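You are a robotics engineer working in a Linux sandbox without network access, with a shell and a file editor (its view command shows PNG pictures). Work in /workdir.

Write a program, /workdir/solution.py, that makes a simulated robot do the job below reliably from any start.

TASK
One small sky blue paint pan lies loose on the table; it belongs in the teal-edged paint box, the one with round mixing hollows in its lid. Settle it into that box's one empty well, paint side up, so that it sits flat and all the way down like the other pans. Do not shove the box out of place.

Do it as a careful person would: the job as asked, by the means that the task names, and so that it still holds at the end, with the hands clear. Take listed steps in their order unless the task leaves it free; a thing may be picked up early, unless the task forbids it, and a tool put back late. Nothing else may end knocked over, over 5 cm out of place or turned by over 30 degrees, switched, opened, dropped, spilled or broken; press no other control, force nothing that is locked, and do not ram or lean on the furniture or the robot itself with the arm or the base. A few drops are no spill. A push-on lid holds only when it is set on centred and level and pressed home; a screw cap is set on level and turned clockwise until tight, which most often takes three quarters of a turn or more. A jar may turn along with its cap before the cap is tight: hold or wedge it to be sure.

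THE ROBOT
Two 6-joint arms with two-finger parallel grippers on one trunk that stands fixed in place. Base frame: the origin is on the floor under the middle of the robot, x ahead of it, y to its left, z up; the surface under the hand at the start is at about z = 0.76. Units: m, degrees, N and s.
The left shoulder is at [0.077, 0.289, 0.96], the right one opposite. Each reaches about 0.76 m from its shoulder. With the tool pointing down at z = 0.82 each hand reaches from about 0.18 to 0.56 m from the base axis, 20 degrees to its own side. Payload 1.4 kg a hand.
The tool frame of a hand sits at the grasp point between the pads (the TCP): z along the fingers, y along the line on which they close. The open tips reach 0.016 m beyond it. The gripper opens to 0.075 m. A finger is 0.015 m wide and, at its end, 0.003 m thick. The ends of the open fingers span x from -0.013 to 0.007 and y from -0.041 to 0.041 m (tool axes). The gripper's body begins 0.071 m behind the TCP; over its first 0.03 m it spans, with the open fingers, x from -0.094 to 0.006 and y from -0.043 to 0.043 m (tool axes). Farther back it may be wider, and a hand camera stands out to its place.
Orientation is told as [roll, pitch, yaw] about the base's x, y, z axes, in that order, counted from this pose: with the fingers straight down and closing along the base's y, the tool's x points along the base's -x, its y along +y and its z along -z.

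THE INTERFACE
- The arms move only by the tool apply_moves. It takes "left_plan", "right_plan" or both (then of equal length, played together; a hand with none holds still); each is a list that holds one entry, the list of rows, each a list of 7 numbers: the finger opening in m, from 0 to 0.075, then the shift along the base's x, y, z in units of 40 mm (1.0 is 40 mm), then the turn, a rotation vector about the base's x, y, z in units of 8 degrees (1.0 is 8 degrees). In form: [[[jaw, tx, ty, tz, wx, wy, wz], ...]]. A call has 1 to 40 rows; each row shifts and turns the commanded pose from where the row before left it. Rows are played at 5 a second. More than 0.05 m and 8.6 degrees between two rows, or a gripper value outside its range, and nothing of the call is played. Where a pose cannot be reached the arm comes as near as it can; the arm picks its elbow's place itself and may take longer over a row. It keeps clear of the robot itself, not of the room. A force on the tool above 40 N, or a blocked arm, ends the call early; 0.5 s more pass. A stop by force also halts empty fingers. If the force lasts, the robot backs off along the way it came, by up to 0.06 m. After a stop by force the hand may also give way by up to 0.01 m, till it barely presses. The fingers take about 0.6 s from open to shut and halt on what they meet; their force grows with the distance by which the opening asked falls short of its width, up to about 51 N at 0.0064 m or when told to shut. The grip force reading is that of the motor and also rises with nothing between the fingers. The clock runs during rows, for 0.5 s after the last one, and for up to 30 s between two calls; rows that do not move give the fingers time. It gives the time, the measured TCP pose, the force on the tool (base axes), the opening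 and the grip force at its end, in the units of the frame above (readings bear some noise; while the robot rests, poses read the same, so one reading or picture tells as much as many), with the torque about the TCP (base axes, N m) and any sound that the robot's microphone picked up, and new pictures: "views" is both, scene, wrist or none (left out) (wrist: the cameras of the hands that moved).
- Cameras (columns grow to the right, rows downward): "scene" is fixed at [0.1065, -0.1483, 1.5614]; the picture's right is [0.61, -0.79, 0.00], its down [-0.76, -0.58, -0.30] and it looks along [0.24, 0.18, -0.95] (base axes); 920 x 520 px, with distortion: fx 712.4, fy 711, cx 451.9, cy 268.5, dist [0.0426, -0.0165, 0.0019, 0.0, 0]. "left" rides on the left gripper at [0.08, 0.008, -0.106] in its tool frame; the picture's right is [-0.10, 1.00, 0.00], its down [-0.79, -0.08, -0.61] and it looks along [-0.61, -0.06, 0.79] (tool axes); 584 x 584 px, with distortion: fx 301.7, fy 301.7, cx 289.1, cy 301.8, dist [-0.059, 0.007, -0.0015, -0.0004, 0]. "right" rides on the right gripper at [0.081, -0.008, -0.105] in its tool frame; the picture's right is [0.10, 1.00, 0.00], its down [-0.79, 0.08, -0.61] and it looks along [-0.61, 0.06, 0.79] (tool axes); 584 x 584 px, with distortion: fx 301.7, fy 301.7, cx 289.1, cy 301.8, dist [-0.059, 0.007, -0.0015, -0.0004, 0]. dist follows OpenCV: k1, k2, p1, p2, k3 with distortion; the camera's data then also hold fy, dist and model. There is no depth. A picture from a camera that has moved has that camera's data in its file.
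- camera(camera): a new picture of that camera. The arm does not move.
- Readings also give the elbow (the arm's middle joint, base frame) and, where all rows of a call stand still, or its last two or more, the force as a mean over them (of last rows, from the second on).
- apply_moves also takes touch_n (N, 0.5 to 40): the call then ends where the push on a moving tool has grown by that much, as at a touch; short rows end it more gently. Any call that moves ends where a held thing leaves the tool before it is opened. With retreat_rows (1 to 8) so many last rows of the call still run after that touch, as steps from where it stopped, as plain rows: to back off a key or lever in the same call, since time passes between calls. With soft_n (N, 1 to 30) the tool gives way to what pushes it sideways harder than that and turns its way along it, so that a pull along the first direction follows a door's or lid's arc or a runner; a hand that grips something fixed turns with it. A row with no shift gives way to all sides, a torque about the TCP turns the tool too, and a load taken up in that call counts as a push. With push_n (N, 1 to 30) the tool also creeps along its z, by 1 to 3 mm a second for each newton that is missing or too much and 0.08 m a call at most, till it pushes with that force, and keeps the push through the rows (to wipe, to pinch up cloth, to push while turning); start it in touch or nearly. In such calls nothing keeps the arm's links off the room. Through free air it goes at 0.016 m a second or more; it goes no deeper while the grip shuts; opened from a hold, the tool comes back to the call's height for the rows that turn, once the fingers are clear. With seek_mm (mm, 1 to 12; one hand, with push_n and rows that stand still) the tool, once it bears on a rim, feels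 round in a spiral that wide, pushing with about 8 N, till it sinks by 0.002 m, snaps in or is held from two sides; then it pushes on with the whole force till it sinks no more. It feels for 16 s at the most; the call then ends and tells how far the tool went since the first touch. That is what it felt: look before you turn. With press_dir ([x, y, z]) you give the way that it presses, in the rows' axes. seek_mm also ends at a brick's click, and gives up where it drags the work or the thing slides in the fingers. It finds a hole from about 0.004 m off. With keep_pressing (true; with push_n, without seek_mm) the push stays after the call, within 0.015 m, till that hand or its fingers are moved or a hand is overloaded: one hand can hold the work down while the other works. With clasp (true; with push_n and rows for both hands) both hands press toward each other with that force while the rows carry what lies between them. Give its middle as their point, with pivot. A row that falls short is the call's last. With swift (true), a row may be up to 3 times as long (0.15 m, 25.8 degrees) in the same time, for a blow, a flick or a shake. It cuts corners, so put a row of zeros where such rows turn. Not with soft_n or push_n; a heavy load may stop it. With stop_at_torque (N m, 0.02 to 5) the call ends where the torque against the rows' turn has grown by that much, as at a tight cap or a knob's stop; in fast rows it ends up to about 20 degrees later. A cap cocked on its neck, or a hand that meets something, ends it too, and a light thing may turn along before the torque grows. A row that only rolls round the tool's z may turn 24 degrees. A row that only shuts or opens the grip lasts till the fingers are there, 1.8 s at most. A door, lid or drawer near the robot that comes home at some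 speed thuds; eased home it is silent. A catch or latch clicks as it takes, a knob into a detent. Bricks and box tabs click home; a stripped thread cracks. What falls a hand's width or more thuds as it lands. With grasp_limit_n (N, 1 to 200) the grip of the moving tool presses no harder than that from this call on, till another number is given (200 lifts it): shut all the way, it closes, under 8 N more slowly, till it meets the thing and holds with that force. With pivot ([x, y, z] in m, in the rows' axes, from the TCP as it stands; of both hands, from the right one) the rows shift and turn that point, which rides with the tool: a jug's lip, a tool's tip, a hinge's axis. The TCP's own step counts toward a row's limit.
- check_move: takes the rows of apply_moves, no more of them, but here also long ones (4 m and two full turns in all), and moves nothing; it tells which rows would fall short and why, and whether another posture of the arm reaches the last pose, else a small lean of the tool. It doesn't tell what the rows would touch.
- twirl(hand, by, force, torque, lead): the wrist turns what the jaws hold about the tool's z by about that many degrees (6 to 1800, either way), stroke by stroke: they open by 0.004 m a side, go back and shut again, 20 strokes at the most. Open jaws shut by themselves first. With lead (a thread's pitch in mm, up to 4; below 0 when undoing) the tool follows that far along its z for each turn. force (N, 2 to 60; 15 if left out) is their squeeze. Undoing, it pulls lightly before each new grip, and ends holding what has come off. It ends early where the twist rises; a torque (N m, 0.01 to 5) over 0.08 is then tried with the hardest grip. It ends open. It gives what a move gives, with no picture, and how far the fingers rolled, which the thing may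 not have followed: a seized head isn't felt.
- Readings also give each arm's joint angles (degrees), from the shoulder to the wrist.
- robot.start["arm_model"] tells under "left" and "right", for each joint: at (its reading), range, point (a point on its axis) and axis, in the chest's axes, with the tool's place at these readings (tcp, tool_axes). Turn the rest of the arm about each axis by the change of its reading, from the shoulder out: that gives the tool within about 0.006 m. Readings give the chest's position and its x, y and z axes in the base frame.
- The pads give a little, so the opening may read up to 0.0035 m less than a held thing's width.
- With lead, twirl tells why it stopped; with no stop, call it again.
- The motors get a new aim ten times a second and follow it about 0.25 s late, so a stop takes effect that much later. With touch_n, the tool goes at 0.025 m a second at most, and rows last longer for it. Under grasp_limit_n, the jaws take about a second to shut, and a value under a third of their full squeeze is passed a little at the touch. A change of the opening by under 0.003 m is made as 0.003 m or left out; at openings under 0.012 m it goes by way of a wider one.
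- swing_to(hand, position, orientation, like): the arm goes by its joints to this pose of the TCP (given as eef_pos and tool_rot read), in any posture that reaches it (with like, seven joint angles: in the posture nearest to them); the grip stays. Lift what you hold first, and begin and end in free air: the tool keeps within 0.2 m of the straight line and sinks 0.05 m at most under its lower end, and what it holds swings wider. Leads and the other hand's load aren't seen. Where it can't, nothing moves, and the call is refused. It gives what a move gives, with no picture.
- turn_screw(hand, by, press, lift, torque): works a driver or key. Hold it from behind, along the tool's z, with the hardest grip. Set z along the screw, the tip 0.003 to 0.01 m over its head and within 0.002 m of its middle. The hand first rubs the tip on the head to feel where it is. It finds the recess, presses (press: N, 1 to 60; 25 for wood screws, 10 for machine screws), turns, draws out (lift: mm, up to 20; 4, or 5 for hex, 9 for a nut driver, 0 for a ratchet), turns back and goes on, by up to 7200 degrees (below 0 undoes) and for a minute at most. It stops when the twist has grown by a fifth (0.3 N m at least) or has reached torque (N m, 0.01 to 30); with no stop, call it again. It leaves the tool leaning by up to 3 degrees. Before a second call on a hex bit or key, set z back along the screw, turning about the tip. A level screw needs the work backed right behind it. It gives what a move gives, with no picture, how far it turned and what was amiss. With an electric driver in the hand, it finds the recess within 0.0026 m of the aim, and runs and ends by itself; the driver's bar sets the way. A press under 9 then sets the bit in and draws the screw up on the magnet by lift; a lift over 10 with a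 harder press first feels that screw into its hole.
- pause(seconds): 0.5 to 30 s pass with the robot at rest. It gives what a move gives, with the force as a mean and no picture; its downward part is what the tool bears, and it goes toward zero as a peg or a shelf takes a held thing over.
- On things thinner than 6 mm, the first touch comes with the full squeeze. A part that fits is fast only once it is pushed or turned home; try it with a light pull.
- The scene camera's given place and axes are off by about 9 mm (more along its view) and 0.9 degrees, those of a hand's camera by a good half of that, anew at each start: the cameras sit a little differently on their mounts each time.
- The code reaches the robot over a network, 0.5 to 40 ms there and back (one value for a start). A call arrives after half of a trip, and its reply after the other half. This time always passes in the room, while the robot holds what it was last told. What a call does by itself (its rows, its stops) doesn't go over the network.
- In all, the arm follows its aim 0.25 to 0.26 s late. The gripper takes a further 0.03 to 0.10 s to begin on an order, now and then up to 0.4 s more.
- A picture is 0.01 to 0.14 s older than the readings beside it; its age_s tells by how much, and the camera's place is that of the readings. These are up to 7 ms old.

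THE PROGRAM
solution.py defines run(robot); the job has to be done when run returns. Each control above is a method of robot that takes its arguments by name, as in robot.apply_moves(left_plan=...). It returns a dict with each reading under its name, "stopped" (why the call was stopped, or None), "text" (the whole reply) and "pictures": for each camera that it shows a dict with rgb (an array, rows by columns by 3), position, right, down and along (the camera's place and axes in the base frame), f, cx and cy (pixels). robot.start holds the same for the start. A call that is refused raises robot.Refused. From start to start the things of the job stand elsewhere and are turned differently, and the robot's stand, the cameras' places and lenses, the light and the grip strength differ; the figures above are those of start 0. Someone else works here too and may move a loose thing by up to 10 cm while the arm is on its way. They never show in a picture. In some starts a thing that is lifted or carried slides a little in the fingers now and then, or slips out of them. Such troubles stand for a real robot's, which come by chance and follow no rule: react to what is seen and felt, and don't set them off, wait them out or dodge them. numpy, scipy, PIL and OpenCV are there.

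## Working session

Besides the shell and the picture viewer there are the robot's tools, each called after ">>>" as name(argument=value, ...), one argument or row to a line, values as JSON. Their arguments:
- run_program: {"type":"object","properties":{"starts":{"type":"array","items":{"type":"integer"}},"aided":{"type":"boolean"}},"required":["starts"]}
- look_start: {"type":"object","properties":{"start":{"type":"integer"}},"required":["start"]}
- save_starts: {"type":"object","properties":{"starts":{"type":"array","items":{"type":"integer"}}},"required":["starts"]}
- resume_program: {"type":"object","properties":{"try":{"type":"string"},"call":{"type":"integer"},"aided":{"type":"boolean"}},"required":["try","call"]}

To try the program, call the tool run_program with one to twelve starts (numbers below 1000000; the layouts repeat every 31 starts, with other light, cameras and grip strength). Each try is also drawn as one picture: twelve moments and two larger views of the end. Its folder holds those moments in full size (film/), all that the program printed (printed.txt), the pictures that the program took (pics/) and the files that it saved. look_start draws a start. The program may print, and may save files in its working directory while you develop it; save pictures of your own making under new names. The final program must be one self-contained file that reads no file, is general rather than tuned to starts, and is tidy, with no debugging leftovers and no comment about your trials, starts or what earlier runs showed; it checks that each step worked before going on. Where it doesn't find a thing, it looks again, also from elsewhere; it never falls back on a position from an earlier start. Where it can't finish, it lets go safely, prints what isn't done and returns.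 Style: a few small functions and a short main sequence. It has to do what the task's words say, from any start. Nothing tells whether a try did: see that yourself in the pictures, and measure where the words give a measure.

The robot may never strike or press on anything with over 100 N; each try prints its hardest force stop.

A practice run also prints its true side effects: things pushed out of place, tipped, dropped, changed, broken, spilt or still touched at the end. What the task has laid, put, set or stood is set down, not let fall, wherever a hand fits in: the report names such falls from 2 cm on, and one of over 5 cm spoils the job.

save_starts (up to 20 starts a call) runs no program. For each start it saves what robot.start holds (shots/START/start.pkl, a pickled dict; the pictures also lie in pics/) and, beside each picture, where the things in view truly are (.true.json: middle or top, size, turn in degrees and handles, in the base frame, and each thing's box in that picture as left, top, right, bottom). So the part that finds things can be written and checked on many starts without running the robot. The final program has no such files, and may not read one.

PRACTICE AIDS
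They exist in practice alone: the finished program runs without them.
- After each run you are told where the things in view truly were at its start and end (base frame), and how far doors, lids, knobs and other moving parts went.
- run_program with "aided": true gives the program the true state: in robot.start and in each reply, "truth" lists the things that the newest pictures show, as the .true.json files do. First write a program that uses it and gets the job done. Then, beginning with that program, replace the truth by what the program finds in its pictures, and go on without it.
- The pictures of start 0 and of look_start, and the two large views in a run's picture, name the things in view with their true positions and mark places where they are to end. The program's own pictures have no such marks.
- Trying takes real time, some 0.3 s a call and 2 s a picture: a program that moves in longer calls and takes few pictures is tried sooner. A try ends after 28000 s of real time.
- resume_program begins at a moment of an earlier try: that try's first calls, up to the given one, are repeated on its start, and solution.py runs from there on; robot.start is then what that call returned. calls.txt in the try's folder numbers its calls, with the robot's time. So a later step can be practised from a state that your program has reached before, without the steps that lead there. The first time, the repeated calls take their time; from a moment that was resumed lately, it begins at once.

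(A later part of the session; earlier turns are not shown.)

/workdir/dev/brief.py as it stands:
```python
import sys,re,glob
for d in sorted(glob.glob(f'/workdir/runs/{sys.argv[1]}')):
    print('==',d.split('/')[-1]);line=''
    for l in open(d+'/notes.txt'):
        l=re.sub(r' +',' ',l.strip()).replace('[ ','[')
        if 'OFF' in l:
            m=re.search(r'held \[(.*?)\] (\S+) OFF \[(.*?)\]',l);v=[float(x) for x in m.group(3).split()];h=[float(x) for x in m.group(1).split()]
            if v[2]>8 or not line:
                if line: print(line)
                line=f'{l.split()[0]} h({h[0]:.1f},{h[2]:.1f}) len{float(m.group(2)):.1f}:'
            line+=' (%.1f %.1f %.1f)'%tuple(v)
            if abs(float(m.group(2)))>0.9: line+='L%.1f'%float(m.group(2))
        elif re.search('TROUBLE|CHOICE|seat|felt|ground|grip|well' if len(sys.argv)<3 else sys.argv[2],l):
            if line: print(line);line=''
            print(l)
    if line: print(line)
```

```bash
cd /workdir && cat src/c_arm.py src/d_job.py
```

```text
# ---------------------------------------------------------------- an arm

class Arm:
    """One arm, with its own idea of where the box is and how far its hand is askew."""

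    def __init__(self, robot, side):
        self.robot, self.side, self.reading, self.box = robot, side, robot.start, None
        model = robot.start['arm_model'][side]
        chest = pose(np.transpose(robot.start['chest axes']), robot.start['chest position'])
        axes = np.array(model['axis'])[JOINTS] @ chest[:3, :3].T
        self.axes, self.pivots = axes / norm(axes, axis=1)[:, None], apply(chest, model['point'])[JOINTS]
        self.zero = np.radians(model['at'])[JOINTS]
        self.limits = np.radians(np.add(model['range'], (5, -5)))[JOINTS]
        self.at_zero = self.read()
        self.order = self.at_zero @ shift(z=FINGER_END)
        self.eye = inv(self.at_zero) @ View(robot.start['pictures'][side]).pose
        self.askew = np.eye(3)
        self.sag = np.zeros(3)
        self.jaw = min(self.opening(), 0.075)
        self.knows_fingertips = False
        self.held = None

    def read(self):
        """The hand's pose as the motors have it."""
        tool = shift(*self.reading[self.side + '_eef_pos']) @ turn('xyz', self.reading[self.side + '_tool_rot'])
        return tool @ shift(z=-FINGER_END)

    def opening(self):
        return self.reading[self.side + '_grip_width']

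    def bearing(self, hand):
        """The arm's plane, with which the errors of its joints swing round."""
        x, y, _ = apply(hand, [0.044, 0, 0.15]) - self.pivots[0]
        return spin([0, 0, np.degrees(np.arctan2(y, x))])

    def hand(self):
        """The hand's pose, turned as the pictures of the box have shown it to be."""
        read = self.read()
        plane = self.bearing(read)
        return pose(plane @ self.askew @ plane.T @ read[:3, :3], read[:3, 3])

    def as_read(self, hand):
        plane = self.bearing(hand)
        return pose(plane @ self.askew.T @ plane.T @ hand[:3, :3], hand[:3, 3])

    def forward(self, angles):
        """The hand's pose and its Jacobian at these joint angles."""
        frame, axes, pivots = np.eye(4), [], []
        for axis, pivot, angle in zip(self.axes, self.pivots, angles - self.zero):
            axes.append(frame[:3, :3] @ axis)
            pivots.append(apply(frame, pivot))
            rotation = cv2.Rodrigues(axis * angle)[0]
            frame = frame @ pose(rotation, pivot - rotation @ pivot)
        hand = frame @ self.at_zero
        return hand, np.hstack([np.cross(axes, hand[:3, 3] - pivots), axes]).T

    def angles(self, hand):
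        """Joint angles that give a read pose, or None."""
        angles = self.zero.copy()
        for _ in range(40):
            now, jacobian = self.forward(angles)
            gap = np.r_[hand[:3, 3] - now[:3, 3], np.radians(spin_of(hand @ inv(now)))]
            if norm(gap) < 1e-6:
                return angles
            step = np.linalg.solve(jacobian.T @ jacobian + 1e-6 * np.eye(6), jacobian.T @ gap)
            angles += step * min(1, 0.3 / np.abs(step).max())
        return None

    def leeway(self, hand):
        """Degrees that the joints have left at a pose; below 0 if it is out of reach."""
        angles = self.angles(self.as_read(hand))
        if angles is None:
            return -90.0
        room = np.degrees(np.minimum(angles - self.limits[:, 0], self.limits[:, 1] - angles))
        return min(room.min(), np.degrees(angles[2]) / 3 - 5)

    def play(self, path, **options):
        """Play one row for each read pose of the hand, in the steps that the robot can take."""
        for first in range(0, len(path), 40):
            order, rows = self.order, []
            for hand in path[first:first + 40]:
                tool = hand @ shift(z=FINGER_END)
                step = np.round(tool[:3, 3] - order[:3, 3], 4)
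                twist = np.round(spin_of(tool @ inv(order)), 1)
                order = pose(spin(twist) @ order[:3, :3], order[:3, 3] + step)
                rows.append([float(v) for v in (self.jaw, *step / 0.04, *twist / 8)])
            self.reading, self.order = self.robot.apply_moves(**{self.side + '_plan': [rows]}, **options), order
            if self.reading['stopped'] or 'out of reach' in self.reading['text']:
                self.halt()

    def halt(self):
        """After a move that has ended early, count the next rows from where the hand is."""
        self.order = self.read() @ shift(z=FINGER_END)
        if self.reading['stopped']:
            raise Trouble(f'the {self.side} arm was stopped ({self.reading["stopped"]})')
        place, rotation, joints = (self.reading[self.side + key] for key in ('_eef_pos', '_tool_rot', '_joint angles'))
        self.reading = self.robot.swing_to(hand=self.side, position=place, orientation=rotation, like=joints)
        raise Trouble(f'the {self.side} arm does not reach')

    def rest(self, rows, **options):
        self.play([self.order @ shift(z=-FINGER_END)] * rows, **options)

    def line(self, goal, pace):
        start, end = self.order @ shift(z=-FINGER_END), shift(*-self.sag) @ self.as_read(goal)
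        a, b = (Rotation.from_matrix(p[:3, :3]).as_euler('xyz', degrees=True) for p in (start, end))
        rows = int(max(norm(end[:3, 3] - start[:3, 3]) / pace, np.abs(b - a).sum() / 7)) + 1
        return [shift(*(start + (end - start) * t)[:3, 3]) @ turn('xyz', a + (b - a) * t)
                for t in np.arange(1, rows + 1) / rows]

    def move(self, goal, pace=0.025):
        path = self.line(goal, pace)
        self.play(path + path[-1:])

    def rise(self, height, pace=0.015):
        """Go straight up till the fingertips are at least this far over the table."""
        lack = self.table() + height - self.hand()[2, 3]
        if lack > 0:
            self.move(shift(z=lack) @ self.hand(), pace)

    def ease(self, goal, pace=0.005, in_touch=False):
        """Go to a pose with a faint, fading shiver, which frees the joints of their friction."""
        path = self.line(goal, pace)
        sizes = np.r_[np.ones(len(path)), np.linspace(1.1, 0.3, 12), 0]
        path += path[-1:] * 13
        angles = self.angles(path[-1])
        if angles is None:
            raise Trouble(f'the {self.side} arm does not reach')
        shivers = np.outer(sizes * (-1) ** np.arange(len(sizes), 0, -1), self.forward(angles)[1] @ STICTION)
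        self.play([pose(spin(np.degrees(s[3:])) @ p[:3, :3], p[:3, 3] + s[:3]) for p, s in zip(path, shivers)])
        note('   ease miss', (self.hand() - goal)[:3, 3] / MM, spin_of(self.hand() @ inv(goal)), 'sag', self.sag / MM)
        if not in_touch:
            self.sag = np.clip(self.sag + 0.3 * (self.hand() - goal)[:3, 3], -4 * MM, 4 * MM)

    def ease_exactly(self, goal):
        for _ in range(4):
            self.ease(goal, 2 * MM)
            if (np.abs(self.hand() - goal)[:3, 3] < np.multiply((1.2, 1.2, 0.6), MM)).all():
                return

    def touch_down(self, goal):
        """Lower the hand to a pose and on, till something holds it up against a light push."""
        for depth in np.arange(2, 23, 2.5) * MM:
            before = self.hand()[2, 3]
            self.ease(shift(z=-depth) @ goal, 2 * MM, in_touch=True)
            if self.hand()[2, 3] > max(goal[2, 3] - depth + 2.5 * MM, before - 1.2 * MM):
                return
        raise Trouble('the hand has met nothing where it should')

    def set_jaw(self, opening):
        self.jaw = opening
        self.rest(3, grasp_limit_n=20)

    def table(self):
        return TABLE_Z if self.box is None else self.box[2, 3] - TRAY_HEIGHT

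    def look(self):
        """Take a picture; if it shows the box, correct the idea of the hand and the box by it."""
        self.rest(1, views='wrist')
        view = View(self.reading['pictures'][self.side])
        view.pose = self.hand() @ self.eye
        if self.box is None:
            return view
        box, marks = fit_box(view, inv(view.pose) @ self.box)
        if marks < 33:
            box, marks = max((box, marks), search_box(view), key=lambda fit: fit[1])
        if marks >= 22:
            read, plane = self.read(), self.bearing(self.read())
            if abs(yaw_of(inv(self.box) @ read @ self.eye @ box)) > 14:
                self.box = levelled(view.pose @ box)
            self.askew = plane.T @ (self.box @ inv(read @ self.eye @ box))[:3, :3] @ plane
            view.pose, view.box = self.hand() @ self.eye, box
            self.box = view.pose @ box
        note('look', self.side, marks, 'hand', self.hand()[:3, 3] / MM, spin_of(self.hand()), 'box', self.box[:3, 3] / MM, 'askew', spin_of(self.askew))
        keep(cam=view.pose, box=view.box, eye=self.eye.copy(), held=self.held)
        return view


# ---------------------------------------------------------------- looking about

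def park(arm):
    arm.rise(CLEAR)
    arm.move(shift(0.27, 0.33 * np.sign(arm.pivots[0, 1]), TABLE_Z + 0.19))


def survey(robot, arms):
    """Pictures of the whole table: from above with the arms aside, then from the hands."""
    for arm in arms:
        park(arm)
    yield View(robot.camera(camera='scene')['pictures']['scene'])
    for arm in arms:
        for x, y in ((0.26, 0.25), (0.26, 0.05), (0.36, 0.07), (0.42, 0.25)):
            arm.move(shift(x, y * np.sign(arm.pivots[0, 1]), TABLE_Z + 0.14))
            yield arm.look()
        park(arm)


def find_box(robot, arms):
    first = [View(picture) for _, picture in sorted(robot.start['pictures'].items(), reverse=True)]
    for view in chain(first, survey(robot, arms)):
        box, marks = search_box(view)
        if marks >= 22:
            box = levelled(view.pose @ box)
            return shift(z=TABLE_Z + TRAY_HEIGHT - box[2, 3]) @ box
    raise Trouble('the paint box was not found')


def box_views(arm):
    """Pictures of the whole tray from several sides."""
    arm.jaw = 0.06
    for x, y, z in ((30, 0, 65), (30, 0, 95), (15, 30, 55), (15, -30, 55), (0, 0, 130)):
        arm.move(shift(x * MM, y * MM, z * MM) @ shift(*arm.box[:3, 3]))
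        view = arm.look()
        if view.box is not None:
            yield view


def find_well(arm):
    """Number of the empty well, once two pictures agree on it."""
    votes = []
    for view in box_views(arm):
        well = find_empty_well(view)
        note('well', well)
        if well is not None and well in votes:
            return well
        votes.append(well)
    raise Trouble('the empty well was not found')


def find_on_tray(arm):
    for view in box_views(arm):
        return spot_on_tray(view)
    raise Trouble('the paint box is no longer in sight')


def find_pan(robot, arms):
    """Look from the hand that was last at work, then from above and all round."""
    arms[0].rise(CLEAR)
    for view in chain([arms[0].look()], survey(robot, arms)):
        pan = spot_pan(view, TABLE_Z)
        if pan is not None:
            return slide(pan, view.pose, TABLE_Z + PAN[2] - pan[2, 3])
    raise Trouble('the loose pan was not found')


def face_lid(arm, distance):
    """Hold the fingertips between the camera and the lid."""
    lid = shift(*apply(arm.box, on_plane(LID.mean(0) - (10 * MM, 0))))
    toward = yaw_of(arm.bearing(lid))
    back = shift(*spin([0, -SIGHT_SLANT, 0]) @ [0, 0, distance])
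    poses = [lid @ turn('yz', (-lean, toward if lean else 0)) @ back for lean in (0, 10, 20, 30)]
    arm.move(next((p for p in poses if arm.leeway(p) > 3), poses[-1]))


def camera_place(arm, view):
    """Where the camera sits on the hand, if the picture shows both fingertips."""
    half = arm.opening() / 2 + TIP_CORNER[1]
    rays = [find_fingertip(view, inv(arm.eye) @ shift(TIP_CORNER[0], side * half), side) for side in (-1, 1)]
    if any(ray is None for ray in rays):
        return None
    a, b = np.array(rays) @ arm.eye[:3, :3].T
    (s, t), misfit = np.linalg.lstsq(np.column_stack([-a, b]), [0, 2 * half, 0], rcond=None)[:2]
    note('eye', (TIP_CORNER * (1, 0, 1) - (s * a + t * b) / 2) / MM, np.sqrt(misfit) / MM)
    return TIP_CORNER * (1, 0, 1) - (s * a + t * b) / 2 if np.sqrt(misfit) < 2.5 * MM else None


def learn_fingertips(arm):
    """Find the camera's place on the hand from two pictures of the fingertips that agree."""
    face_lid(arm, 0.14)
    arm.look()
    places = []
    for distance, arm.jaw in ((0.065, 0.05), (0.06, 0.058), (0.075, 0.045), (0.05, 0.064), (0.085, 0.04)):
        face_lid(arm, distance)
        place = camera_place(arm, arm.look())
        if place is None:
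            continue
        places.append(place)
        alike = [p for p in places if norm(p - place) < 1.5 * MM]
        if len(alike) >= 2:
            change = np.mean(alike, 0) - arm.eye[:3, 3]
            arm.eye, arm.box = shift(*change) @ arm.eye, shift(*arm.hand()[:3, :3] @ change) @ arm.box
            arm.knows_fingertips = True
            return
    raise Trouble('the fingertips could not be made out')


# ---------------------------------------------------------------- handling the pan

def awkwardness(arm, hand):
    """A cost for a pose that strains the joints, comes close to the box or the stand, or is far round."""
    leeway = min(arm.leeway(hand), arm.leeway(shift(z=CLEAR) @ hand))
    to_box = outside(BOX, apply(inv(arm.box) @ hand, HULL)) / MM
    to_stand = outside(STAND, apply(hand, HULL)) / MM
    cost = max(10 - leeway, 0) + 8 * np.clip(4 - to_box, 0, 12) + 8 * max(4 - to_stand, 0)
    return cost + abs(yaw_of(hand) - yaw_of(arm.hand())) / 30 if leeway > 2 else np.inf


def best_grip(arm, pan):
    """The cost and the pose of the best hand around the pan, with the fingertips on its ground."""
    grips = [(np.inf, None)]
    for lean, yaw, skew in product((0, 15, 28, 35), (0, 90, 180, 270), (0, -15, 15)):
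        hand = pan @ shift(z=-PAN[2]) @ turn('yz', (-lean, yaw + skew))
        grips.append((awkwardness(arm, hand) + lean + 12 * bool(yaw % 180) + 4 * abs(skew), hand))
    return min(grips, key=lambda grip: grip[0])


def hover(arm, pan):
    """Home in on the pan till the hand stands over it. Gives the pan's pose and that for the grip."""
    height, arm.jaw = CLEAR, 25 * MM
    for _ in range(8):
        grip = best_grip(arm, pan)[1]
        if grip is None:
            raise Trouble('the pan is out of reach')
        arm.rise(height - 0.015)
        arm.move(shift(z=height) @ grip)
        was, pan = pan, spot_pan(arm.look(), arm.table())
        if pan is None:
            raise Trouble('the pan is not where it was seen')
        note('pan', pan[:3, 3] / MM, yaw_of(pan), 'in hand', (inv(arm.hand()) @ pan)[:3, 3] / MM, spin_of(inv(arm.hand()) @ pan))
        off, turned = norm((pan - was)[:2, 3]), (yaw_of(inv(was) @ pan) + 90) % 180 - 90
        if height < CLEAR and off < 4 * MM and abs(turned) < 5:
            return pan, pose(spin([0, 0, turned]) @ grip[:3, :3], pan[:3, 3] - (0, 0, PAN[2]))
        height = CLEAR if off > 0.04 else CLEAR / 2
    raise Trouble('the hand does not come to rest over the pan')


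def hover_over_tray(arm, paint):
    """The same for a pan that has come to lie on the tray or askew in the well."""
    middle = slide(paint, inv(arm.box) @ arm.hand() @ arm.eye, PAN[2] / 2)
    middle = max((middle @ turn('z', yaw) for yaw in (0, 180)), key=lambda grip: arm.leeway(arm.box @ grip))
    arm.jaw = 32 * MM
    arm.move(arm.box @ middle @ shift(z=30 * MM))
    arm.look()
    return arm.box @ middle @ shift(z=PAN[2] / 2), arm.box @ middle @ shift(z=-PAN[2] / 2)


def pick_up(arm, pan, grip, height):
    """Feel for the ground with the open fingertips, then take the pan with them at a height over it."""
    camera = arm.hand() @ arm.eye
    arm.ease(shift(z=25 * MM) @ grip)
    arm.touch_down(grip)
    ground = apply(arm.hand(), [TIP_CORNER[0], 0, 0])[2]
    note('ground error', (ground + PAN[2] - pan[2, 3]) / MM)
    if abs(ground + PAN[2] - pan[2, 3]) > 6 * MM:
        raise Trouble('the fingers have not come down beside the pan')
    pan = slide(pan, camera, ground + PAN[2] - pan[2, 3])
    arm.ease_exactly(pose(grip[:3, :3], pan[:3, 3] + (0, 0, height - PAN[2])))
    arm.set_jaw(0.0)
    note('grip', arm.opening() / MM, arm.reading[arm.side + '_grip_force'])
    if not PAN[1] - 4 * MM < arm.opening() < PAN[0] + 2 * MM:
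        arm.set_jaw(25 * MM)
        raise Trouble('the fingers have missed the pan')
    held = inv(arm.hand()) @ pan
    arm.held = shift(held[0, 3], 0, held[2, 3]) @ turn('zy', (90 * (abs(held[1, 0]) > 0.7), tilt_of(grip)))
    note('held', held[:3, 3] / MM, spin_of(held), spin_of(arm.held))
    arm.move(shift(z=np.clip(arm.box[2, 3] - ground, 0, TRAY_HEIGHT) + 15 * MM) @ arm.hand(), 0.008)


def fits_well(held):
    """Whether the pan is held square, across its short side."""
    return norm(spin_of(held)) < 5


def let_go(arm):
    """Open the fingers just enough and draw them up."""
    arm.held = None
    arm.set_jaw(arm.opening() + 5 * MM)
    arm.ease(shift(z=15 * MM) @ arm.hand(), 2 * MM)


def lay_aside(arm):
    """Set the pan down square beside the box, where either hand can take it."""
    hands = [arm.box @ shift(*place, PAN[2] - TRAY_HEIGHT) @ turn('z', yaw) @ inv(arm.held)
             for place, yaw in product(SPARE_PLACES, (0, 180))]
    hand = min(hands, key=lambda hand: awkwardness(arm, hand))
    arm.move(shift(z=35 * MM) @ hand, 0.015)
    arm.touch_down(shift(z=4 * MM) @ hand)
    arm.ease(arm.hand(), in_touch=True)
    let_go(arm)


def over_well(arm, well, offset, tilt=4):
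    """The hand's pose that brings the pan's bottom to an offset from the well's mouth, one corner first."""
    return arm.box @ shift(*WELLS[well] + offset) @ turn('xy', (tilt, -tilt)) @ shift(z=PAN[2]) @ inv(arm.held)


def watch(arm, well):
    """See how the pan sits in the fingers. Gives the offset of its bottom from the well's mouth."""
    view = arm.look()
    for reach in (4, 3, 2, 2):
        far, _, near, _ = np.median(edge_gaps(view, inv(arm.eye) @ arm.held, reach * MM, False), 1)
        arm.held = arm.held @ shift(x=-near)
    note('  held', arm.held[:3, 3] / MM, (far + near) / MM, 'OFF', (o := shift(*-WELLS[well]) @ inv(arm.box) @ arm.hand() @ arm.held @ shift(z=-PAN[2]))[:3, 3] / MM, spin_of(o), arm.opening() / MM)
    if view.box is None or not -2.3 * MM < far + near < 1.0 * MM or arm.opening() < PAN[1] - 4 * MM:
        raise Trouble('the pan no longer sits square in the fingers over the box')
    return apply(inv(arm.box) @ arm.hand() @ arm.held, [0, 0, -PAN[2]]) - WELLS[well]


def insert(arm, well):
    """Dip the pan's low corner into the well and slide it toward the well's corner till it sinks."""
    aim = np.array([1.0, 1.2, -3.0]) * MM
    arm.move(over_well(arm, well, (*aim[:2], 14 * MM)), 0.015)
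    watch(arm, well)
    for _ in range(4):
        arm.ease(over_well(arm, well, (*aim[:2], 4 * MM)))
        if norm((watch(arm, well) - aim)[:2]) < 1.2 * MM:
            break
    for enough in np.linspace(1.9, 1.2, 8) * MM:
        arm.ease(over_well(arm, well, aim), 1.5 * MM, in_touch=True)
        off = watch(arm, well)
        if off[2] < -enough and np.abs(off[:2]).max() < 1.3 * MM:
            return
        on_rim = off[:2].min() > 0 and off[:2].max() > 1 * MM
        if on_rim:
            arm.held = slide(arm.held, arm.eye, -0.3 * MM - off[2])
        aim[:2] = np.clip(aim[:2] - np.clip(off[:2] + 0.2 * MM, -1.5 * MM, 1.5 * MM), -3.5 * MM, 3.5 * MM)
        note('  aim', aim / MM)
    raise Trouble('the pan does not go into the well')


def looks_seated(paint, well):
    return paint is not None and norm(paint[:3, 3] - WELLS[well]) < 2.5 * MM


def feels_flush(arm, well):
    """Press lightly on the pan with shut fingertips. Tells whether they come down to the tray's top."""
    arm.jaw = 0.0
    mouth = shift(*WELLS[well])
    arm.move(arm.box @ mouth @ shift(z=25 * MM))
    arm.look()
    arm.ease(arm.box @ mouth @ shift(z=10 * MM))
    arm.look()
    arm.touch_down(arm.box @ mouth @ shift(z=3 * MM))
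    arm.look()
    height = (inv(arm.box) @ arm.hand())[2, 3]
    note('felt', ((inv(arm.box) @ arm.hand())[:3, 3] - WELLS[well]) / MM)
    arm.ease(shift(z=15 * MM) @ arm.hand())
    return height < 1 * MM


# ---------------------------------------------------------------- the job

def back_off(arm):
    """End with an empty hand that is clear of everything."""
    if arm.held is not None and arm.opening() > 5 * MM:
        arm.rise(0.038)
        lay_aside(arm)
    arm.held = None
    arm.rise(CLEAR)


def take_turn(arms, arm):
    """Give one arm the room over the table; it then stands first in the list."""
    arms.sort(key=lambda other: other is not arm)
    park(arms[1])
    arm.rise(0.05)
    if not arm.knows_fingertips:
        learn_fingertips(arm)


def get_bearings(robot, arms):
    """Find the box. Gives the arm that is nearer to it and the number of the empty well."""
    box = arms[0].box = arms[1].box = find_box(robot, arms)
    setter = min(arms, key=lambda arm: norm(arm.pivots[0] - box[:3, 3]))
    take_turn(arms, setter)
    return setter, find_well(setter)


def fetch(robot, arms, setter, well):
    """Take the loose pan to the well, or to the spare place if the grip that it allows will not do."""
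    pan = find_pan(robot, arms)
    arm = min(arms, key=lambda arm: best_grip(arm, pan)[0] + 15 * (arm is not setter))
    note('CHOICE', arm.side, *[f'{a.side} {best_grip(a, pan)[0]:.1f}' for a in arms])
    take_turn(arms, arm)
    pick_up(arm, *hover(arm, pan), height=PAN[2] / 2)
    if arm is setter and fits_well(arm.held):
        insert(arm, well)
        let_go(arm)
    else:
        lay_aside(arm)


def settle_pan(robot, arms, setter, well):
    """Go on till the pan looks seated, feels flush and still looks seated after that."""
    for _ in range(5):
        take_turn(arms, setter)
        paint = find_on_tray(setter)
        if looks_seated(paint, well):
            flush = feels_flush(setter, well)
            paint = find_on_tray(setter)
            if flush and looks_seated(paint, well):
                return
        if paint is None:
            fetch(robot, arms, setter, well)
        else:
            pick_up(setter, *hover_over_tray(setter, paint), height=2 * MM)
            lay_aside(setter)
    raise Trouble('the pan does not settle in the well')


def clear_hands(robot, arms):
    for arm in arms:
        park(arm)


def persist(step, robot, arms, *known):
    """Do a step of the job; after a trouble, back off and begin it anew."""
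    for _ in range(7):
        try:
            back_off(arms[0])
            return step(robot, arms, *known)
        except (Trouble, robot.Refused) as trouble:
            reason = str(trouble)
            note('TROUBLE', trouble)
    raise Trouble(reason)


def run(robot):
    arms = [Arm(robot, side) for side in ('right', 'left')]
    try:
        try:
            setter, well = persist(get_bearings, robot, arms)
            persist(settle_pan, robot, arms, setter, well)
            print('The pan sits flush in its well.')
        finally:
            persist(clear_hands, robot, arms)
    except Trouble as trouble:
        print(f'The job is not done: {trouble}.')
```

```bash
cd /workdir && python3 dev/brief.py '020*' 'TROUBLE|CHOICE|felt|ground' | cut -c1-200
```

```text
== 020_start102
[15] CHOICE left right 41.5 left 2.0
[29] ground error -1.95
[47] CHOICE right right 0.0 left 0.0
[55] ground error -0.72
[61] h(1.7,3.8) len-0.9: (-2.3 4.8 12.4) (1.1 1.9 4.6)L-1.0 (2.0 1.3 -0.3) (1.5 0.8 -0.4)L-0.9 (1.3 0.8 -0.2)L-0.9 (0.1 -0.5 -1.9)L-0.9
[85] felt [0.44 1.51 -0.89]
== 020_start104
[18] CHOICE left right 18.8 left 3.1
[29] TROUBLE the pan is not where it was seen
[35] CHOICE right right 2.9 left 3.1
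[43] ground error -0.90
[47] TROUBLE the fingers have missed the pan
[52] CHOICE right right 2.9 left 3.1
[60] ground error -1.87
[66] TROUBLE the fingers have missed the pan
[71] CHOICE right right 2.9 left 3.1
[79] ground error -1.98
[87] h(1.7,6.1) len-0.5: (0.3 0.1 12.6) (3.4 1.0 6.8) (1.7 2.2 5.3) (1.7 1.7 -0.3) (1.1 1.1 -0.5) (-0.0 -0.1 -0.8) (-0.0 -0.3 -0.8) (0.0 -0.5 -0.9) (-0.0 -0.6 -0.9) (0.0 -0.5 -0.9) (0.0 -0.4 -0.9)
[107] TROUBLE the pan does not go into the well
[120] CHOICE right right 0.0 left 0.0
[128] ground error 0.39
[136] h(-0.2,4.1) len-0.8: (-3.0 3.5 11.7) (1.3 1.0 3.7) (1.6 1.8 1.1) (1.6 0.9 -0.3) (-0.0 0.1 -1.3) (0.1 -0.2 -2.8)
[160] felt [1.57 1.57 -0.59]
== 020_start106
[18] CHOICE left right 42.9 left 0.1
[33] ground error -3.23
[50] CHOICE right right 0.0 left 0.0
[55] TROUBLE the pan is not where it was seen
[60] CHOICE left right 15.1 left 0.0
[69] ground error -0.92
[85] CHOICE right right 0.1 left 0.1
[93] ground error -1.18
[99] h(1.0,4.1) len-0.4: (3.9 0.4 13.1) (1.2 0.7 4.2) (2.0 1.6 -1.2) (0.7 0.8 -0.4) (0.4 0.5 -0.4) (0.0 -0.6 -1.6) (0.1 -0.5 -2.6)
[126] felt [1.23 1.53 -1.39]
== 020_start107
[15] CHOICE right right 19.0 left 28.4
[24] ground error -0.96
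[41] CHOICE right right 0.0 left 0.0
[49] ground error -0.90
[57] h(1.4,3.8) len-0.8: (-1.3 3.6 12.7) (2.2 0.9 5.6) (-0.2 0.9 3.0) (-0.1 0.8 3.7) (1.5 1.6 4.3) (2.5 2.3 -0.2) (1.6 1.8 -0.3) (-0.1 0.8 -0.3) (0.1 -0.6 -1.6)
[87] felt [1.05 0.75 -0.88]
== 020_start109
[18] CHOICE left right 49.0 left 1.0
[32] ground error -0.55
[49] CHOICE right right 0.1 left 0.1
[62] ground error 0.10
[69] h(0.5,3.1) len-1.1: (-2.6 0.6 13.4)L-1.1 (2.9 1.5 6.7)L-1.1 (1.8 0.5 4.7)L-1.1 (2.3 1.0 -0.6)L-1.1 (2.0 0.9 -0.3)L-1.1 (0.8 0.2 -0.4)L-1.1 (0.3 -0.5 -2.4)L-1.1
[95] felt [0.77 1.18 -0.68]
== 020_start111
[15] CHOICE left right 36.8 left 1.8
[29] ground error -0.87
[48] CHOICE right right 0.0 left 0.0
[56] ground error 0.04
[63] h(1.7,4.7) len-1.1: (-0.9 3.5 12.7)L-1.1 (1.6 1.8 6.2)L-1.1 (1.8 2.0 -0.8)L-1.0 (1.1 1.4 -0.3)L-1.1 (0.4 0.8 -0.3)L-1.1 (0.1 -0.5 -1.0)L-1.1 (0.2 -0.5 -1.7)L-1.1
[89] felt [1.35 1.96 -0.97]
== 020_start116
[15] CHOICE left right 29.4 left 1.4
[34] ground error -0.83
[52] CHOICE right right 0.0 left 0.0
[60] ground error -0.40
[68] h(1.0,3.5) len-0.8: (-2.3 4.3 12.6) (0.2 1.2 4.6) (1.8 1.0 -0.8) (1.3 0.8 -0.3) (1.1 0.7 -0.3) (-0.0 -0.1 -1.4) (0.0 -0.5 -1.9)
[94] felt [0.62 0.51 -1.10]
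== 020_start118
[15] CHOICE left right 38.2 left 2.7
[26] TROUBLE the pan is not where it was seen
[32] CHOICE right right 17.7 left 3.3
[40] ground error -1.68
[55] CHOICE right right 0.0 left 0.0
[63] ground error -1.22
[69] h(0.9,3.8) len-0.9: (1.9 0.6 10.8) (1.1 1.0 3.9) (2.8 1.3 0.1) (2.2 1.0 -0.3) (2.0 0.9 -0.3) (0.0 -0.7 -1.9)
[93] felt [0.02 0.69 -0.72]
== 020_start119
[18] CHOICE left right 37.7 left 2.7
[37] ground error -1.49
[51] CHOICE right right 0.0 left 0.0
[59] ground error -1.70
[66] h(-1.2,4.7) len-0.0: (3.0 -0.8 14.6) (2.6 1.1 4.8) (1.7 1.0 3.8) (2.2 1.7 -1.0) (0.9 2.0 -0.4) (-0.2 0.2 -0.9) (-0.1 -0.6 -2.1)
[92] felt [0.73 1.67 -1.12]
== 020_start122
[18] CHOICE left right 41.5 left 1.5
[32] ground error 0.05
[48] CHOICE right right 0.0 left 0.0
[56] ground error -0.77
[64] h(0.9,4.4) len-0.4: (-0.8 3.0 10.9) (0.3 1.2 4.7) (2.4 1.9 -1.1) (-0.2 0.2 -0.3) (-0.2 0.1 -1.5) (0.1 0.3 -2.4)
[88] felt [0.46 2.14 -1.49]
```

```bash
cd /workdir && ls runs | tail -12; d=$(ls -d runs/020*t104); ls $d; awk -F'[][]' '$2>=18 && $2<=110' $d/notes.txt | cut -c1-190 | grep -v 'tip misfit' | head -150
```

```text
018_start0
019_start0
020_start102
020_start104
020_start106
020_start107
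020_start109
020_start111
020_start116
020_start118
020_start119
020_start122
calls.txt
film
film.png
log.pkl
notes.txt
pics
printed.txt
solution.py
[18]    fits [361.32 158.30 717.88] 0.71 [361.37 158.22 717.82] 0.03
[18] CHOICE left right 18.8 left 3.1
[21] look left 39 hand [342.97   1.11 885.25] [ -2.27 -11.05 -39.24] box [309.73 -83.36 783.65] askew [ 1.72 -0.69  2.69]
[23] look left 39 hand [383.43 -46.38 836.43] [ -3.41  -9.75 -43.18] box [309.83 -83.68 784.46] askew [ 1.71 -0.32  2.47]
[23] eye [-79.99   4.17 121.01] [0.10]
[25] look left 39 hand [386.53 -49.61 833.04] [ -3.49  -9.83 -43.18] box [310.00 -83.74 784.27] askew [ 1.77 -0.32  2.38]
[25] eye [-80.17   4.10 121.30] [0.10]
[27] look left 0 hand [345.06 147.36 828.01] [ -0.52   0.51 -93.23] box [306.86 -86.70 781.98] askew [ 1.77 -0.32  2.38]
[27]    fits [338.99 156.39 769.94] 0.78 [338.99 156.42 770.02] 0.05
[27] pan [338.99 156.42 770.02] 88.00 in hand [ -8.72  -5.92 -58.06] [  -0.02    1.02 -178.77]
[29] look left 0 hand [338.56 151.46 800.71] [ -0.15  -0.87 -92.54] box [306.86 -86.70 781.98] askew [ 1.77 -0.32  2.38]
[29]    fits [347.94  36.63 743.90] 1.40 [347.94  35.85 743.31] 1.05
[29] TROUBLE the pan is not where it was seen
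[34] look right 42 hand [333.73 -82.86 848.11] [0.13 0.07 0.23] box [305.21 -78.67 780.84] askew [ 0.22  2.23 -0.09]
[35] look right 42 hand [333.73 -82.76 848.11] [0.12 0.08 0.23] box [305.16 -78.64 780.84] askew [ 0.22  2.25 -0.08]
[35]    fits [344.94  70.34 769.76] 0.75 [344.92  70.42 769.74] 0.07
[35] CHOICE right right 2.9 left 3.1
[38] look right 0 hand [347.34  71.40 833.52] [ 0.29 -0.97 87.17] box [305.16 -78.64 780.84] askew [ 0.22  2.25 -0.08]
[38]    fits [343.93  74.72 774.81] 0.80 [343.95  74.44 775.38] 0.05
[38] pan [343.95  74.44 775.38] 86.90 in hand [  2.04   3.95 -58.15] [ 0.42  0.82 -0.28]
[40] look right 0 hand [346.91  74.85 809.32] [ 0.20 -0.74 87.18] box [305.16 -78.64 780.84] askew [ 0.22  2.25 -0.08]
[40]    fits [343.76  75.59 773.93] 0.77 [343.75  75.44 774.19] 0.04
[40] pan [343.75  75.44 774.19] 87.85 in hand [  0.07   3.38 -35.12] [0.33 0.61 0.67]
[41]    ease miss [-1.20 -0.31 -1.18] [-0.18  0.19 -0.05] sag [0.00 0.00 0.00]
[42]    ease miss [0.18 0.87 0.63] [ 0.11 -0.12  0.15] sag [-0.36 -0.09 -0.35]
[43]    ease miss [1.67 1.33 3.63] [ 0.30 -0.43  0.04] sag [-0.36 -0.09 -0.35]
[43] ground error -0.90
[44]    ease miss [-1.13 -1.40 -2.68] [-0.29  0.09 -0.14] sag [-0.36 -0.09 -0.35]
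[45]    ease miss [-0.68 -0.67 -0.28] [-0.17  0.29 -0.05] sag [-0.70 -0.51 -1.16]
[46] grip 0.00 32.60
[47] TROUBLE the fingers have missed the pan
[51] look right 42 hand [334.92 -77.66 844.71] [-0.63  0.63  0.52] box [306.33 -79.49 781.32] askew [0.29 2.40 0.20]
[52] look right 42 hand [334.82 -77.76 844.71] [-0.62  0.63  0.51] box [306.24 -79.55 781.32] askew [0.29 2.39 0.20]
[52]    fits [345.70  68.38 771.74] 0.73 [345.73  68.52 771.63] 0.09
[52] CHOICE right right 2.9 left 3.1
[55] look right 0 hand [348.89  72.10 835.03] [ 0.17 -0.94 87.25] box [306.24 -79.55 781.32] askew [0.29 2.39 0.20]
[55]    fits [343.89  74.79 774.20] 0.82 [343.91  74.62 774.56] 0.04
[55] pan [343.91  74.62 774.56] 87.03 in hand [  1.51   5.61 -60.45] [ 0.48  0.73 -0.22]
[57] look right 0 hand [347.53  75.59 808.92] [ 0.01 -0.47 87.36] box [306.24 -79.55 781.32] askew [0.29 2.39 0.20]
[57]    fits [344.15  75.54 774.35] 0.74 [344.16  75.27 774.87] 0.07
[57] pan [344.16  75.27 774.87] 87.99 in hand [ -0.66   3.52 -34.03] [0.29 0.32 0.62]
[58]    ease miss [-0.09 -0.48 -0.05] [-0.08 -0.08 -0.11] sag [-0.90 -0.71 -1.24]
[59]    ease miss [0.41 0.97 1.35] [ 0.12 -0.09 -0.12] sag [-0.93 -0.86 -1.26]
[60]    ease miss [1.18 1.30 2.65] [0.23 0.02 0.08] sag [-0.93 -0.86 -1.26]
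[60] ground error -1.87
[61]    ease miss [0.97 1.42 2.32] [ 0.13  0.11 -0.22] sag [-0.93 -0.86 -1.26]
[62]    ease miss [1.29 0.85 2.32] [ 0.23  0.01 -0.12] sag [-0.64 -0.43 -0.56]
[63]    ease miss [-0.87 -1.49 -3.18] [-0.26  0.23  0.09] sag [-0.25 -0.18  0.14]
[64]    ease miss [0.89 1.98 4.12] [ 0.33  0.01 -0.02] sag [-0.51 -0.63 -0.82]
[65] grip 0.40 0.20
[66] TROUBLE the fingers have missed the pan
[70] look right 42 hand [335.40 -80.50 842.51] [-0.52  0.31  0.28] box [306.34 -79.76 781.38] askew [0.19 2.43 0.16]
[71] look right 42 hand [335.40 -80.50 842.51] [-0.52  0.32  0.28] box [306.34 -79.72 781.38] askew [0.20 2.44 0.16]
[71]    fits [345.68  67.92 772.07] 0.73 [345.72  68.09 771.93] 0.10
[71] CHOICE right right 2.9 left 3.1
[74] look right 0 hand [350.69  71.57 834.62] [ 0.01 -0.84 87.72] box [306.34 -79.72 781.38] askew [0.20 2.44 0.16]
[74]    fits [344.26  75.44 774.12] 0.82 [344.27  75.23 774.51] 0.04
[74] pan [344.27  75.23 774.51] 87.45 in hand [  2.82   7.10 -60.08] [ 0.52  0.56 -0.27]
[76] look right 0 hand [348.69  74.17 809.42] [ 0.00 -0.84 87.82] box [306.34 -79.72 781.38] askew [0.20 2.44 0.16]
[76]    fits [344.40  75.67 773.92] 0.73 [344.41  75.55 774.15] 0.07
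[76] pan [344.41  75.55 774.15] 87.74 in hand [  0.87   4.65 -35.24] [ 0.53  0.55 -0.08]
[77]    ease miss [ 0.66 -0.45 -0.14] [ 0.23 -0.15 -0.11] sag [-0.25 -0.03  0.42]
[78]    ease miss [-0.44  0.42  0.06] [ 0.13 -0.15  0.09] sag [-0.05 -0.17  0.38]
[79]    ease miss [0.29 2.23 2.57] [ 0.52 -0.27 -0.02] sag [-0.05 -0.17  0.38]
[79] ground error -1.98
[80]    ease miss [-1.07 -1.69 -2.66] [-0.17  0.05 -0.20] sag [-0.05 -0.17  0.38]
[81]    ease miss [-0.19  0.34 -1.76] [-0.06  0.15 -0.00] sag [-0.37 -0.68 -0.42]
[82]    ease miss [ 0.13  0.54 -1.26] [-0.06  0.05 -0.00] sag [-0.43 -0.58 -0.95]
[83]    ease miss [-1.16 -2.00 -2.26] [-0.55  0.38  0.01] sag [-0.39 -0.41 -1.32]
[84] grip 14.70 17.10
[84] held [ 1.67 -1.03  6.08] [-0.25 -0.47 -0.00] [0.00 0.00 0.00]
[87] look right 36 hand [293.86 -40.11 797.04] [ 3.69 -3.18  1.89] box [306.21 -77.07 782.67] askew [0.27 2.65 0.27]
[87]   held [1.70 0.00 6.08] -0.54 OFF [ 0.35  0.09 12.55] [ 3.67 -3.21  1.02] 14.70
[88]    ease miss [0.89 0.75 2.92] [-0.00 -0.27 -0.05] sag [-0.73 -1.01 -2.00]
[89] look right 36 hand [295.36 -38.25 791.27] [ 3.95 -4.34  0.75] box [304.76 -76.17 782.65] askew [0.24 2.56 0.05]
[89]   held [1.69 0.00 6.08] -0.49 OFF [3.35 0.98 6.84] [ 3.92 -4.37 -0.13] 14.70
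[90]    ease miss [0.47 1.36 1.72] [ 0.04 -0.16  0.02] sag [-0.46 -0.79 -1.13]
[91] look right 35 hand [293.40 -36.72 790.07] [ 4.04 -4.11  0.99] box [304.46 -75.78 782.95] askew [0.24 2.58 0.00]
[91]   held [1.70 0.00 6.08] -0.51 OFF [1.71 2.16 5.33] [ 4.01 -4.14  0.12] 14.70
[92]    ease miss [0.92 0.40 2.13] [ 0.12 -0.24 -0.12] sag [-0.32 -0.38 -0.61]
[93] look right 36 hand [293.63 -37.29 783.88] [ 4.15 -4.18  0.98] box [304.71 -75.90 782.41] askew [0.27 2.60 0.09]
[93]   held [1.71 0.00 6.08] -0.52 OFF [ 1.68  1.70 -0.32] [ 4.12 -4.21  0.11] 14.70
[93]   aim [-0.50 -0.30 -3.00]
[94]    ease miss [1.43 1.45 2.59] [ 0.22 -0.21 -0.23] sag [-0.32 -0.38 -0.61]
[95] look right 35 hand [292.84 -37.77 783.78] [ 4.28 -4.17  0.71] box [304.46 -75.80 782.50] askew [0.32 2.59 0.01]
[95]   held [ 1.71 -0.00  6.10] -0.54 OFF [ 1.13  1.13 -0.48] [ 4.25 -4.20 -0.17] 14.70
[95]   aim [-1.83 -1.63 -3.00]
[96]    ease miss [1.93 1.33 2.09] [ 0.47 -0.38 -0.18] sag [-0.32 -0.38 -0.61]
[97] look right 33 hand [291.99 -39.21 783.19] [ 4.45 -4.44  0.91] box [304.61 -75.97 782.40] askew [0.23 2.56 0.08]
[97]   held [ 1.59 -0.02  6.29] -0.56 OFF [-0.01 -0.14 -0.79] [ 4.41 -4.47  0.03] 14.70
[97]   aim [-2.02 -1.68 -3.00]
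[98]    ease miss [1.88 1.33 2.19] [ 0.32 -0.46 -0.12] sag [-0.32 -0.38 -0.61]
[99] look right 32 hand [291.89 -39.44 783.19] [ 4.35 -4.42  0.88] box [304.50 -76.01 782.36] askew [0.25 2.57 0.06]
[99]   held [ 1.59 -0.02  6.29] -0.56 OFF [-0.01 -0.33 -0.75] [ 4.32 -4.45  0.00] 14.70
[99]   aim [-2.21 -1.55 -3.00]
[100]    ease miss [2.07 1.12 2.13] [ 0.23 -0.44 -0.15] sag [-0.32 -0.38 -0.61]
[101] look right 33 hand [291.79 -39.57 783.08] [ 4.23 -4.45  0.81] box [304.38 -75.95 782.39] askew [ 0.22  2.57 -0.01]
[101]   held [ 1.60 -0.02  6.29] -0.58 OFF [ 0.02 -0.53 -0.89] [ 4.19 -4.48 -0.06] 14.70
[101]   aim [-2.44 -1.22 -3.00]
[102]    ease miss [2.46 0.67 2.11] [ 0.32 -0.56 -0.00] sag [-0.32 -0.38 -0.61]
[103] look right 34 hand [291.81 -39.63 783.09] [ 4.29 -4.55  1.02] box [304.43 -75.99 782.39] askew [ 0.17  2.59 -0.01]
[103]   held [ 1.60 -0.02  6.29] -0.56 OFF [-0.00 -0.55 -0.87] [ 4.26 -4.59  0.15] 14.70
[103]   aim [-2.63 -0.88 -3.00]
[104]    ease miss [2.71 0.33 2.11] [ 0.17 -0.59 -0.01] sag [-0.32 -0.38 -0.61]
[105] look right 33 hand [291.91 -39.56 783.09] [ 4.23 -4.52  1.02] box [304.53 -76.02 782.39] askew [ 0.22  2.59 -0.00]
[105]   held [ 1.60 -0.02  6.29] -0.53 OFF [ 0.00 -0.45 -0.88] [ 4.20 -4.55  0.15] 14.70
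[105]   aim [-2.83 -0.63 -3.00]
[106]    ease miss [2.69 0.41 2.10] [ 0.20 -0.45 -0.11] sag [-0.32 -0.38 -0.61]
[107] look right 33 hand [291.78 -39.36 783.08] [ 4.15 -4.45  0.98] box [304.40 -75.89 782.41] askew [0.14 2.62 0.06]
[107]   held [ 1.60 -0.02  6.29] -0.57 OFF [ 0.01 -0.38 -0.91] [ 4.11 -4.48  0.11] 14.70
[107]   aim [-3.04 -0.45 -3.00]
[107] TROUBLE the pan does not go into the well
[110]    ease miss [-0.32 -0.29  1.39] [-0.07 -0.17  0.12] sag [-0.32 -0.38 -0.61]
```

```bash
cd /workdir && cat src/z_dev.py; d=runs/020_start104; sed -n '40,50p;58,68p;78,88p' $d/calls.txt | cut -c1-260; cat $d/printed.txt | head; ls $d/pics | head -40; ls dev
```

```text
import pickle as _pickle
np.set_printoptions(precision=2, suppress=True, linewidth=250, floatmode='fixed')
_LOG = []
def note(*a):
    print(f'[{len(_LOG)}]', *[f'{x:.2f}' if isinstance(x, (float, np.floating)) else x for x in a], file=_OUT, flush=True)
def keep(**kw):
    _LOG[-1].update(kw)
class _Spy:
    def __init__(s, robot):
        s._r = robot; s.start = robot.start; s.Refused = robot.Refused; s.last = None
    def __getattr__(s, name):
        def call(**kw):
            r = getattr(s._r, name)(**kw)
            _LOG.append(dict(r, call=name, args=kw))
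            for t in (r.get('truth') or []) if r.get('pictures') else []:
                if t['name'] == 'used sky blue paint pan':
                    k = (t['centre'], t['yaw'], t['tilt'])
                    if k != s.last: note('      TRUE', *k)
                    s.last = k
            return r
        return call
_run = run
def run(robot):
    global _OUT
    _OUT = open('notes.txt', 'w')
    try:
        _run(_Spy(robot))
    finally:
        _pickle.dump([robot.start] + _LOG, open('log.pkl', 'wb'))
40 65.8 s apply_moves
41 70.1 s apply_moves
42 76.0 s apply_moves
43 79.6 s apply_moves
44 83.5 s apply_moves
45 86.8 s apply_moves
46 89.2 s apply_moves
47 90.5 s apply_moves
48 92.2 s apply_moves
49 93.1 s apply_moves
50 96.4 s apply_moves
58 110.9 s apply_moves
59 116.9 s apply_moves
60 120.4 s apply_moves
61 124.3 s apply_moves
62 127.6 s apply_moves
63 131.0 s apply_moves
64 134.3 s apply_moves
65 136.4 s apply_moves
66 137.7 s apply_moves
67 139.4 s apply_moves
68 140.4 s apply_moves
78 164.2 s apply_moves
79 167.7 s apply_moves
80 171.6 s apply_moves
81 174.9 s apply_moves
82 178.2 s apply_moves
83 181.6 s apply_moves
84 183.3 s apply_moves
85 184.8 s apply_moves
86 188.5 s apply_moves
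87 189.2 s apply_moves
88 192.9 s apply_moves
The pan sits flush in its well.
000_left.json
000_left.png
000_right.json
000_right.png
000_scene.json
000_scene.png
004_right.json
004_right.png
006_right.json
006_right.png
009_right.json
009_right.png
011_right.json
011_right.png
013_right.json
013_right.png
017_right.json
017_right.png
018_right.json
018_right.png
022_scene.json
022_scene.png
026_left.json
026_left.png
028_left.json
028_left.png
031_left.json
031_left.png
033_left.json
033_left.png
036_left.json
036_left.png
042_right.json
042_right.png
043_right.json
043_right.png
047_right.json
047_right.png
050_right.json
050_right.png
arm0.py
ba.py
ba2.py
brief.py
build.sh
crop.py
e2.py
e3.py
e4.py
f1.py
f2.py
fault.py
fl.sh
kin.py
mk.sh
mkf.sh
mont.py
multi.py
pc.py
pc2.py
pc3.py
pc4.py
r1.py
r2.py
r3.py
r4.py
show.py
summ.py
summ2.py
t1.py
t2.py
v0.py
vis.py
w0.py
w1.py
w2.py
w3.py
```

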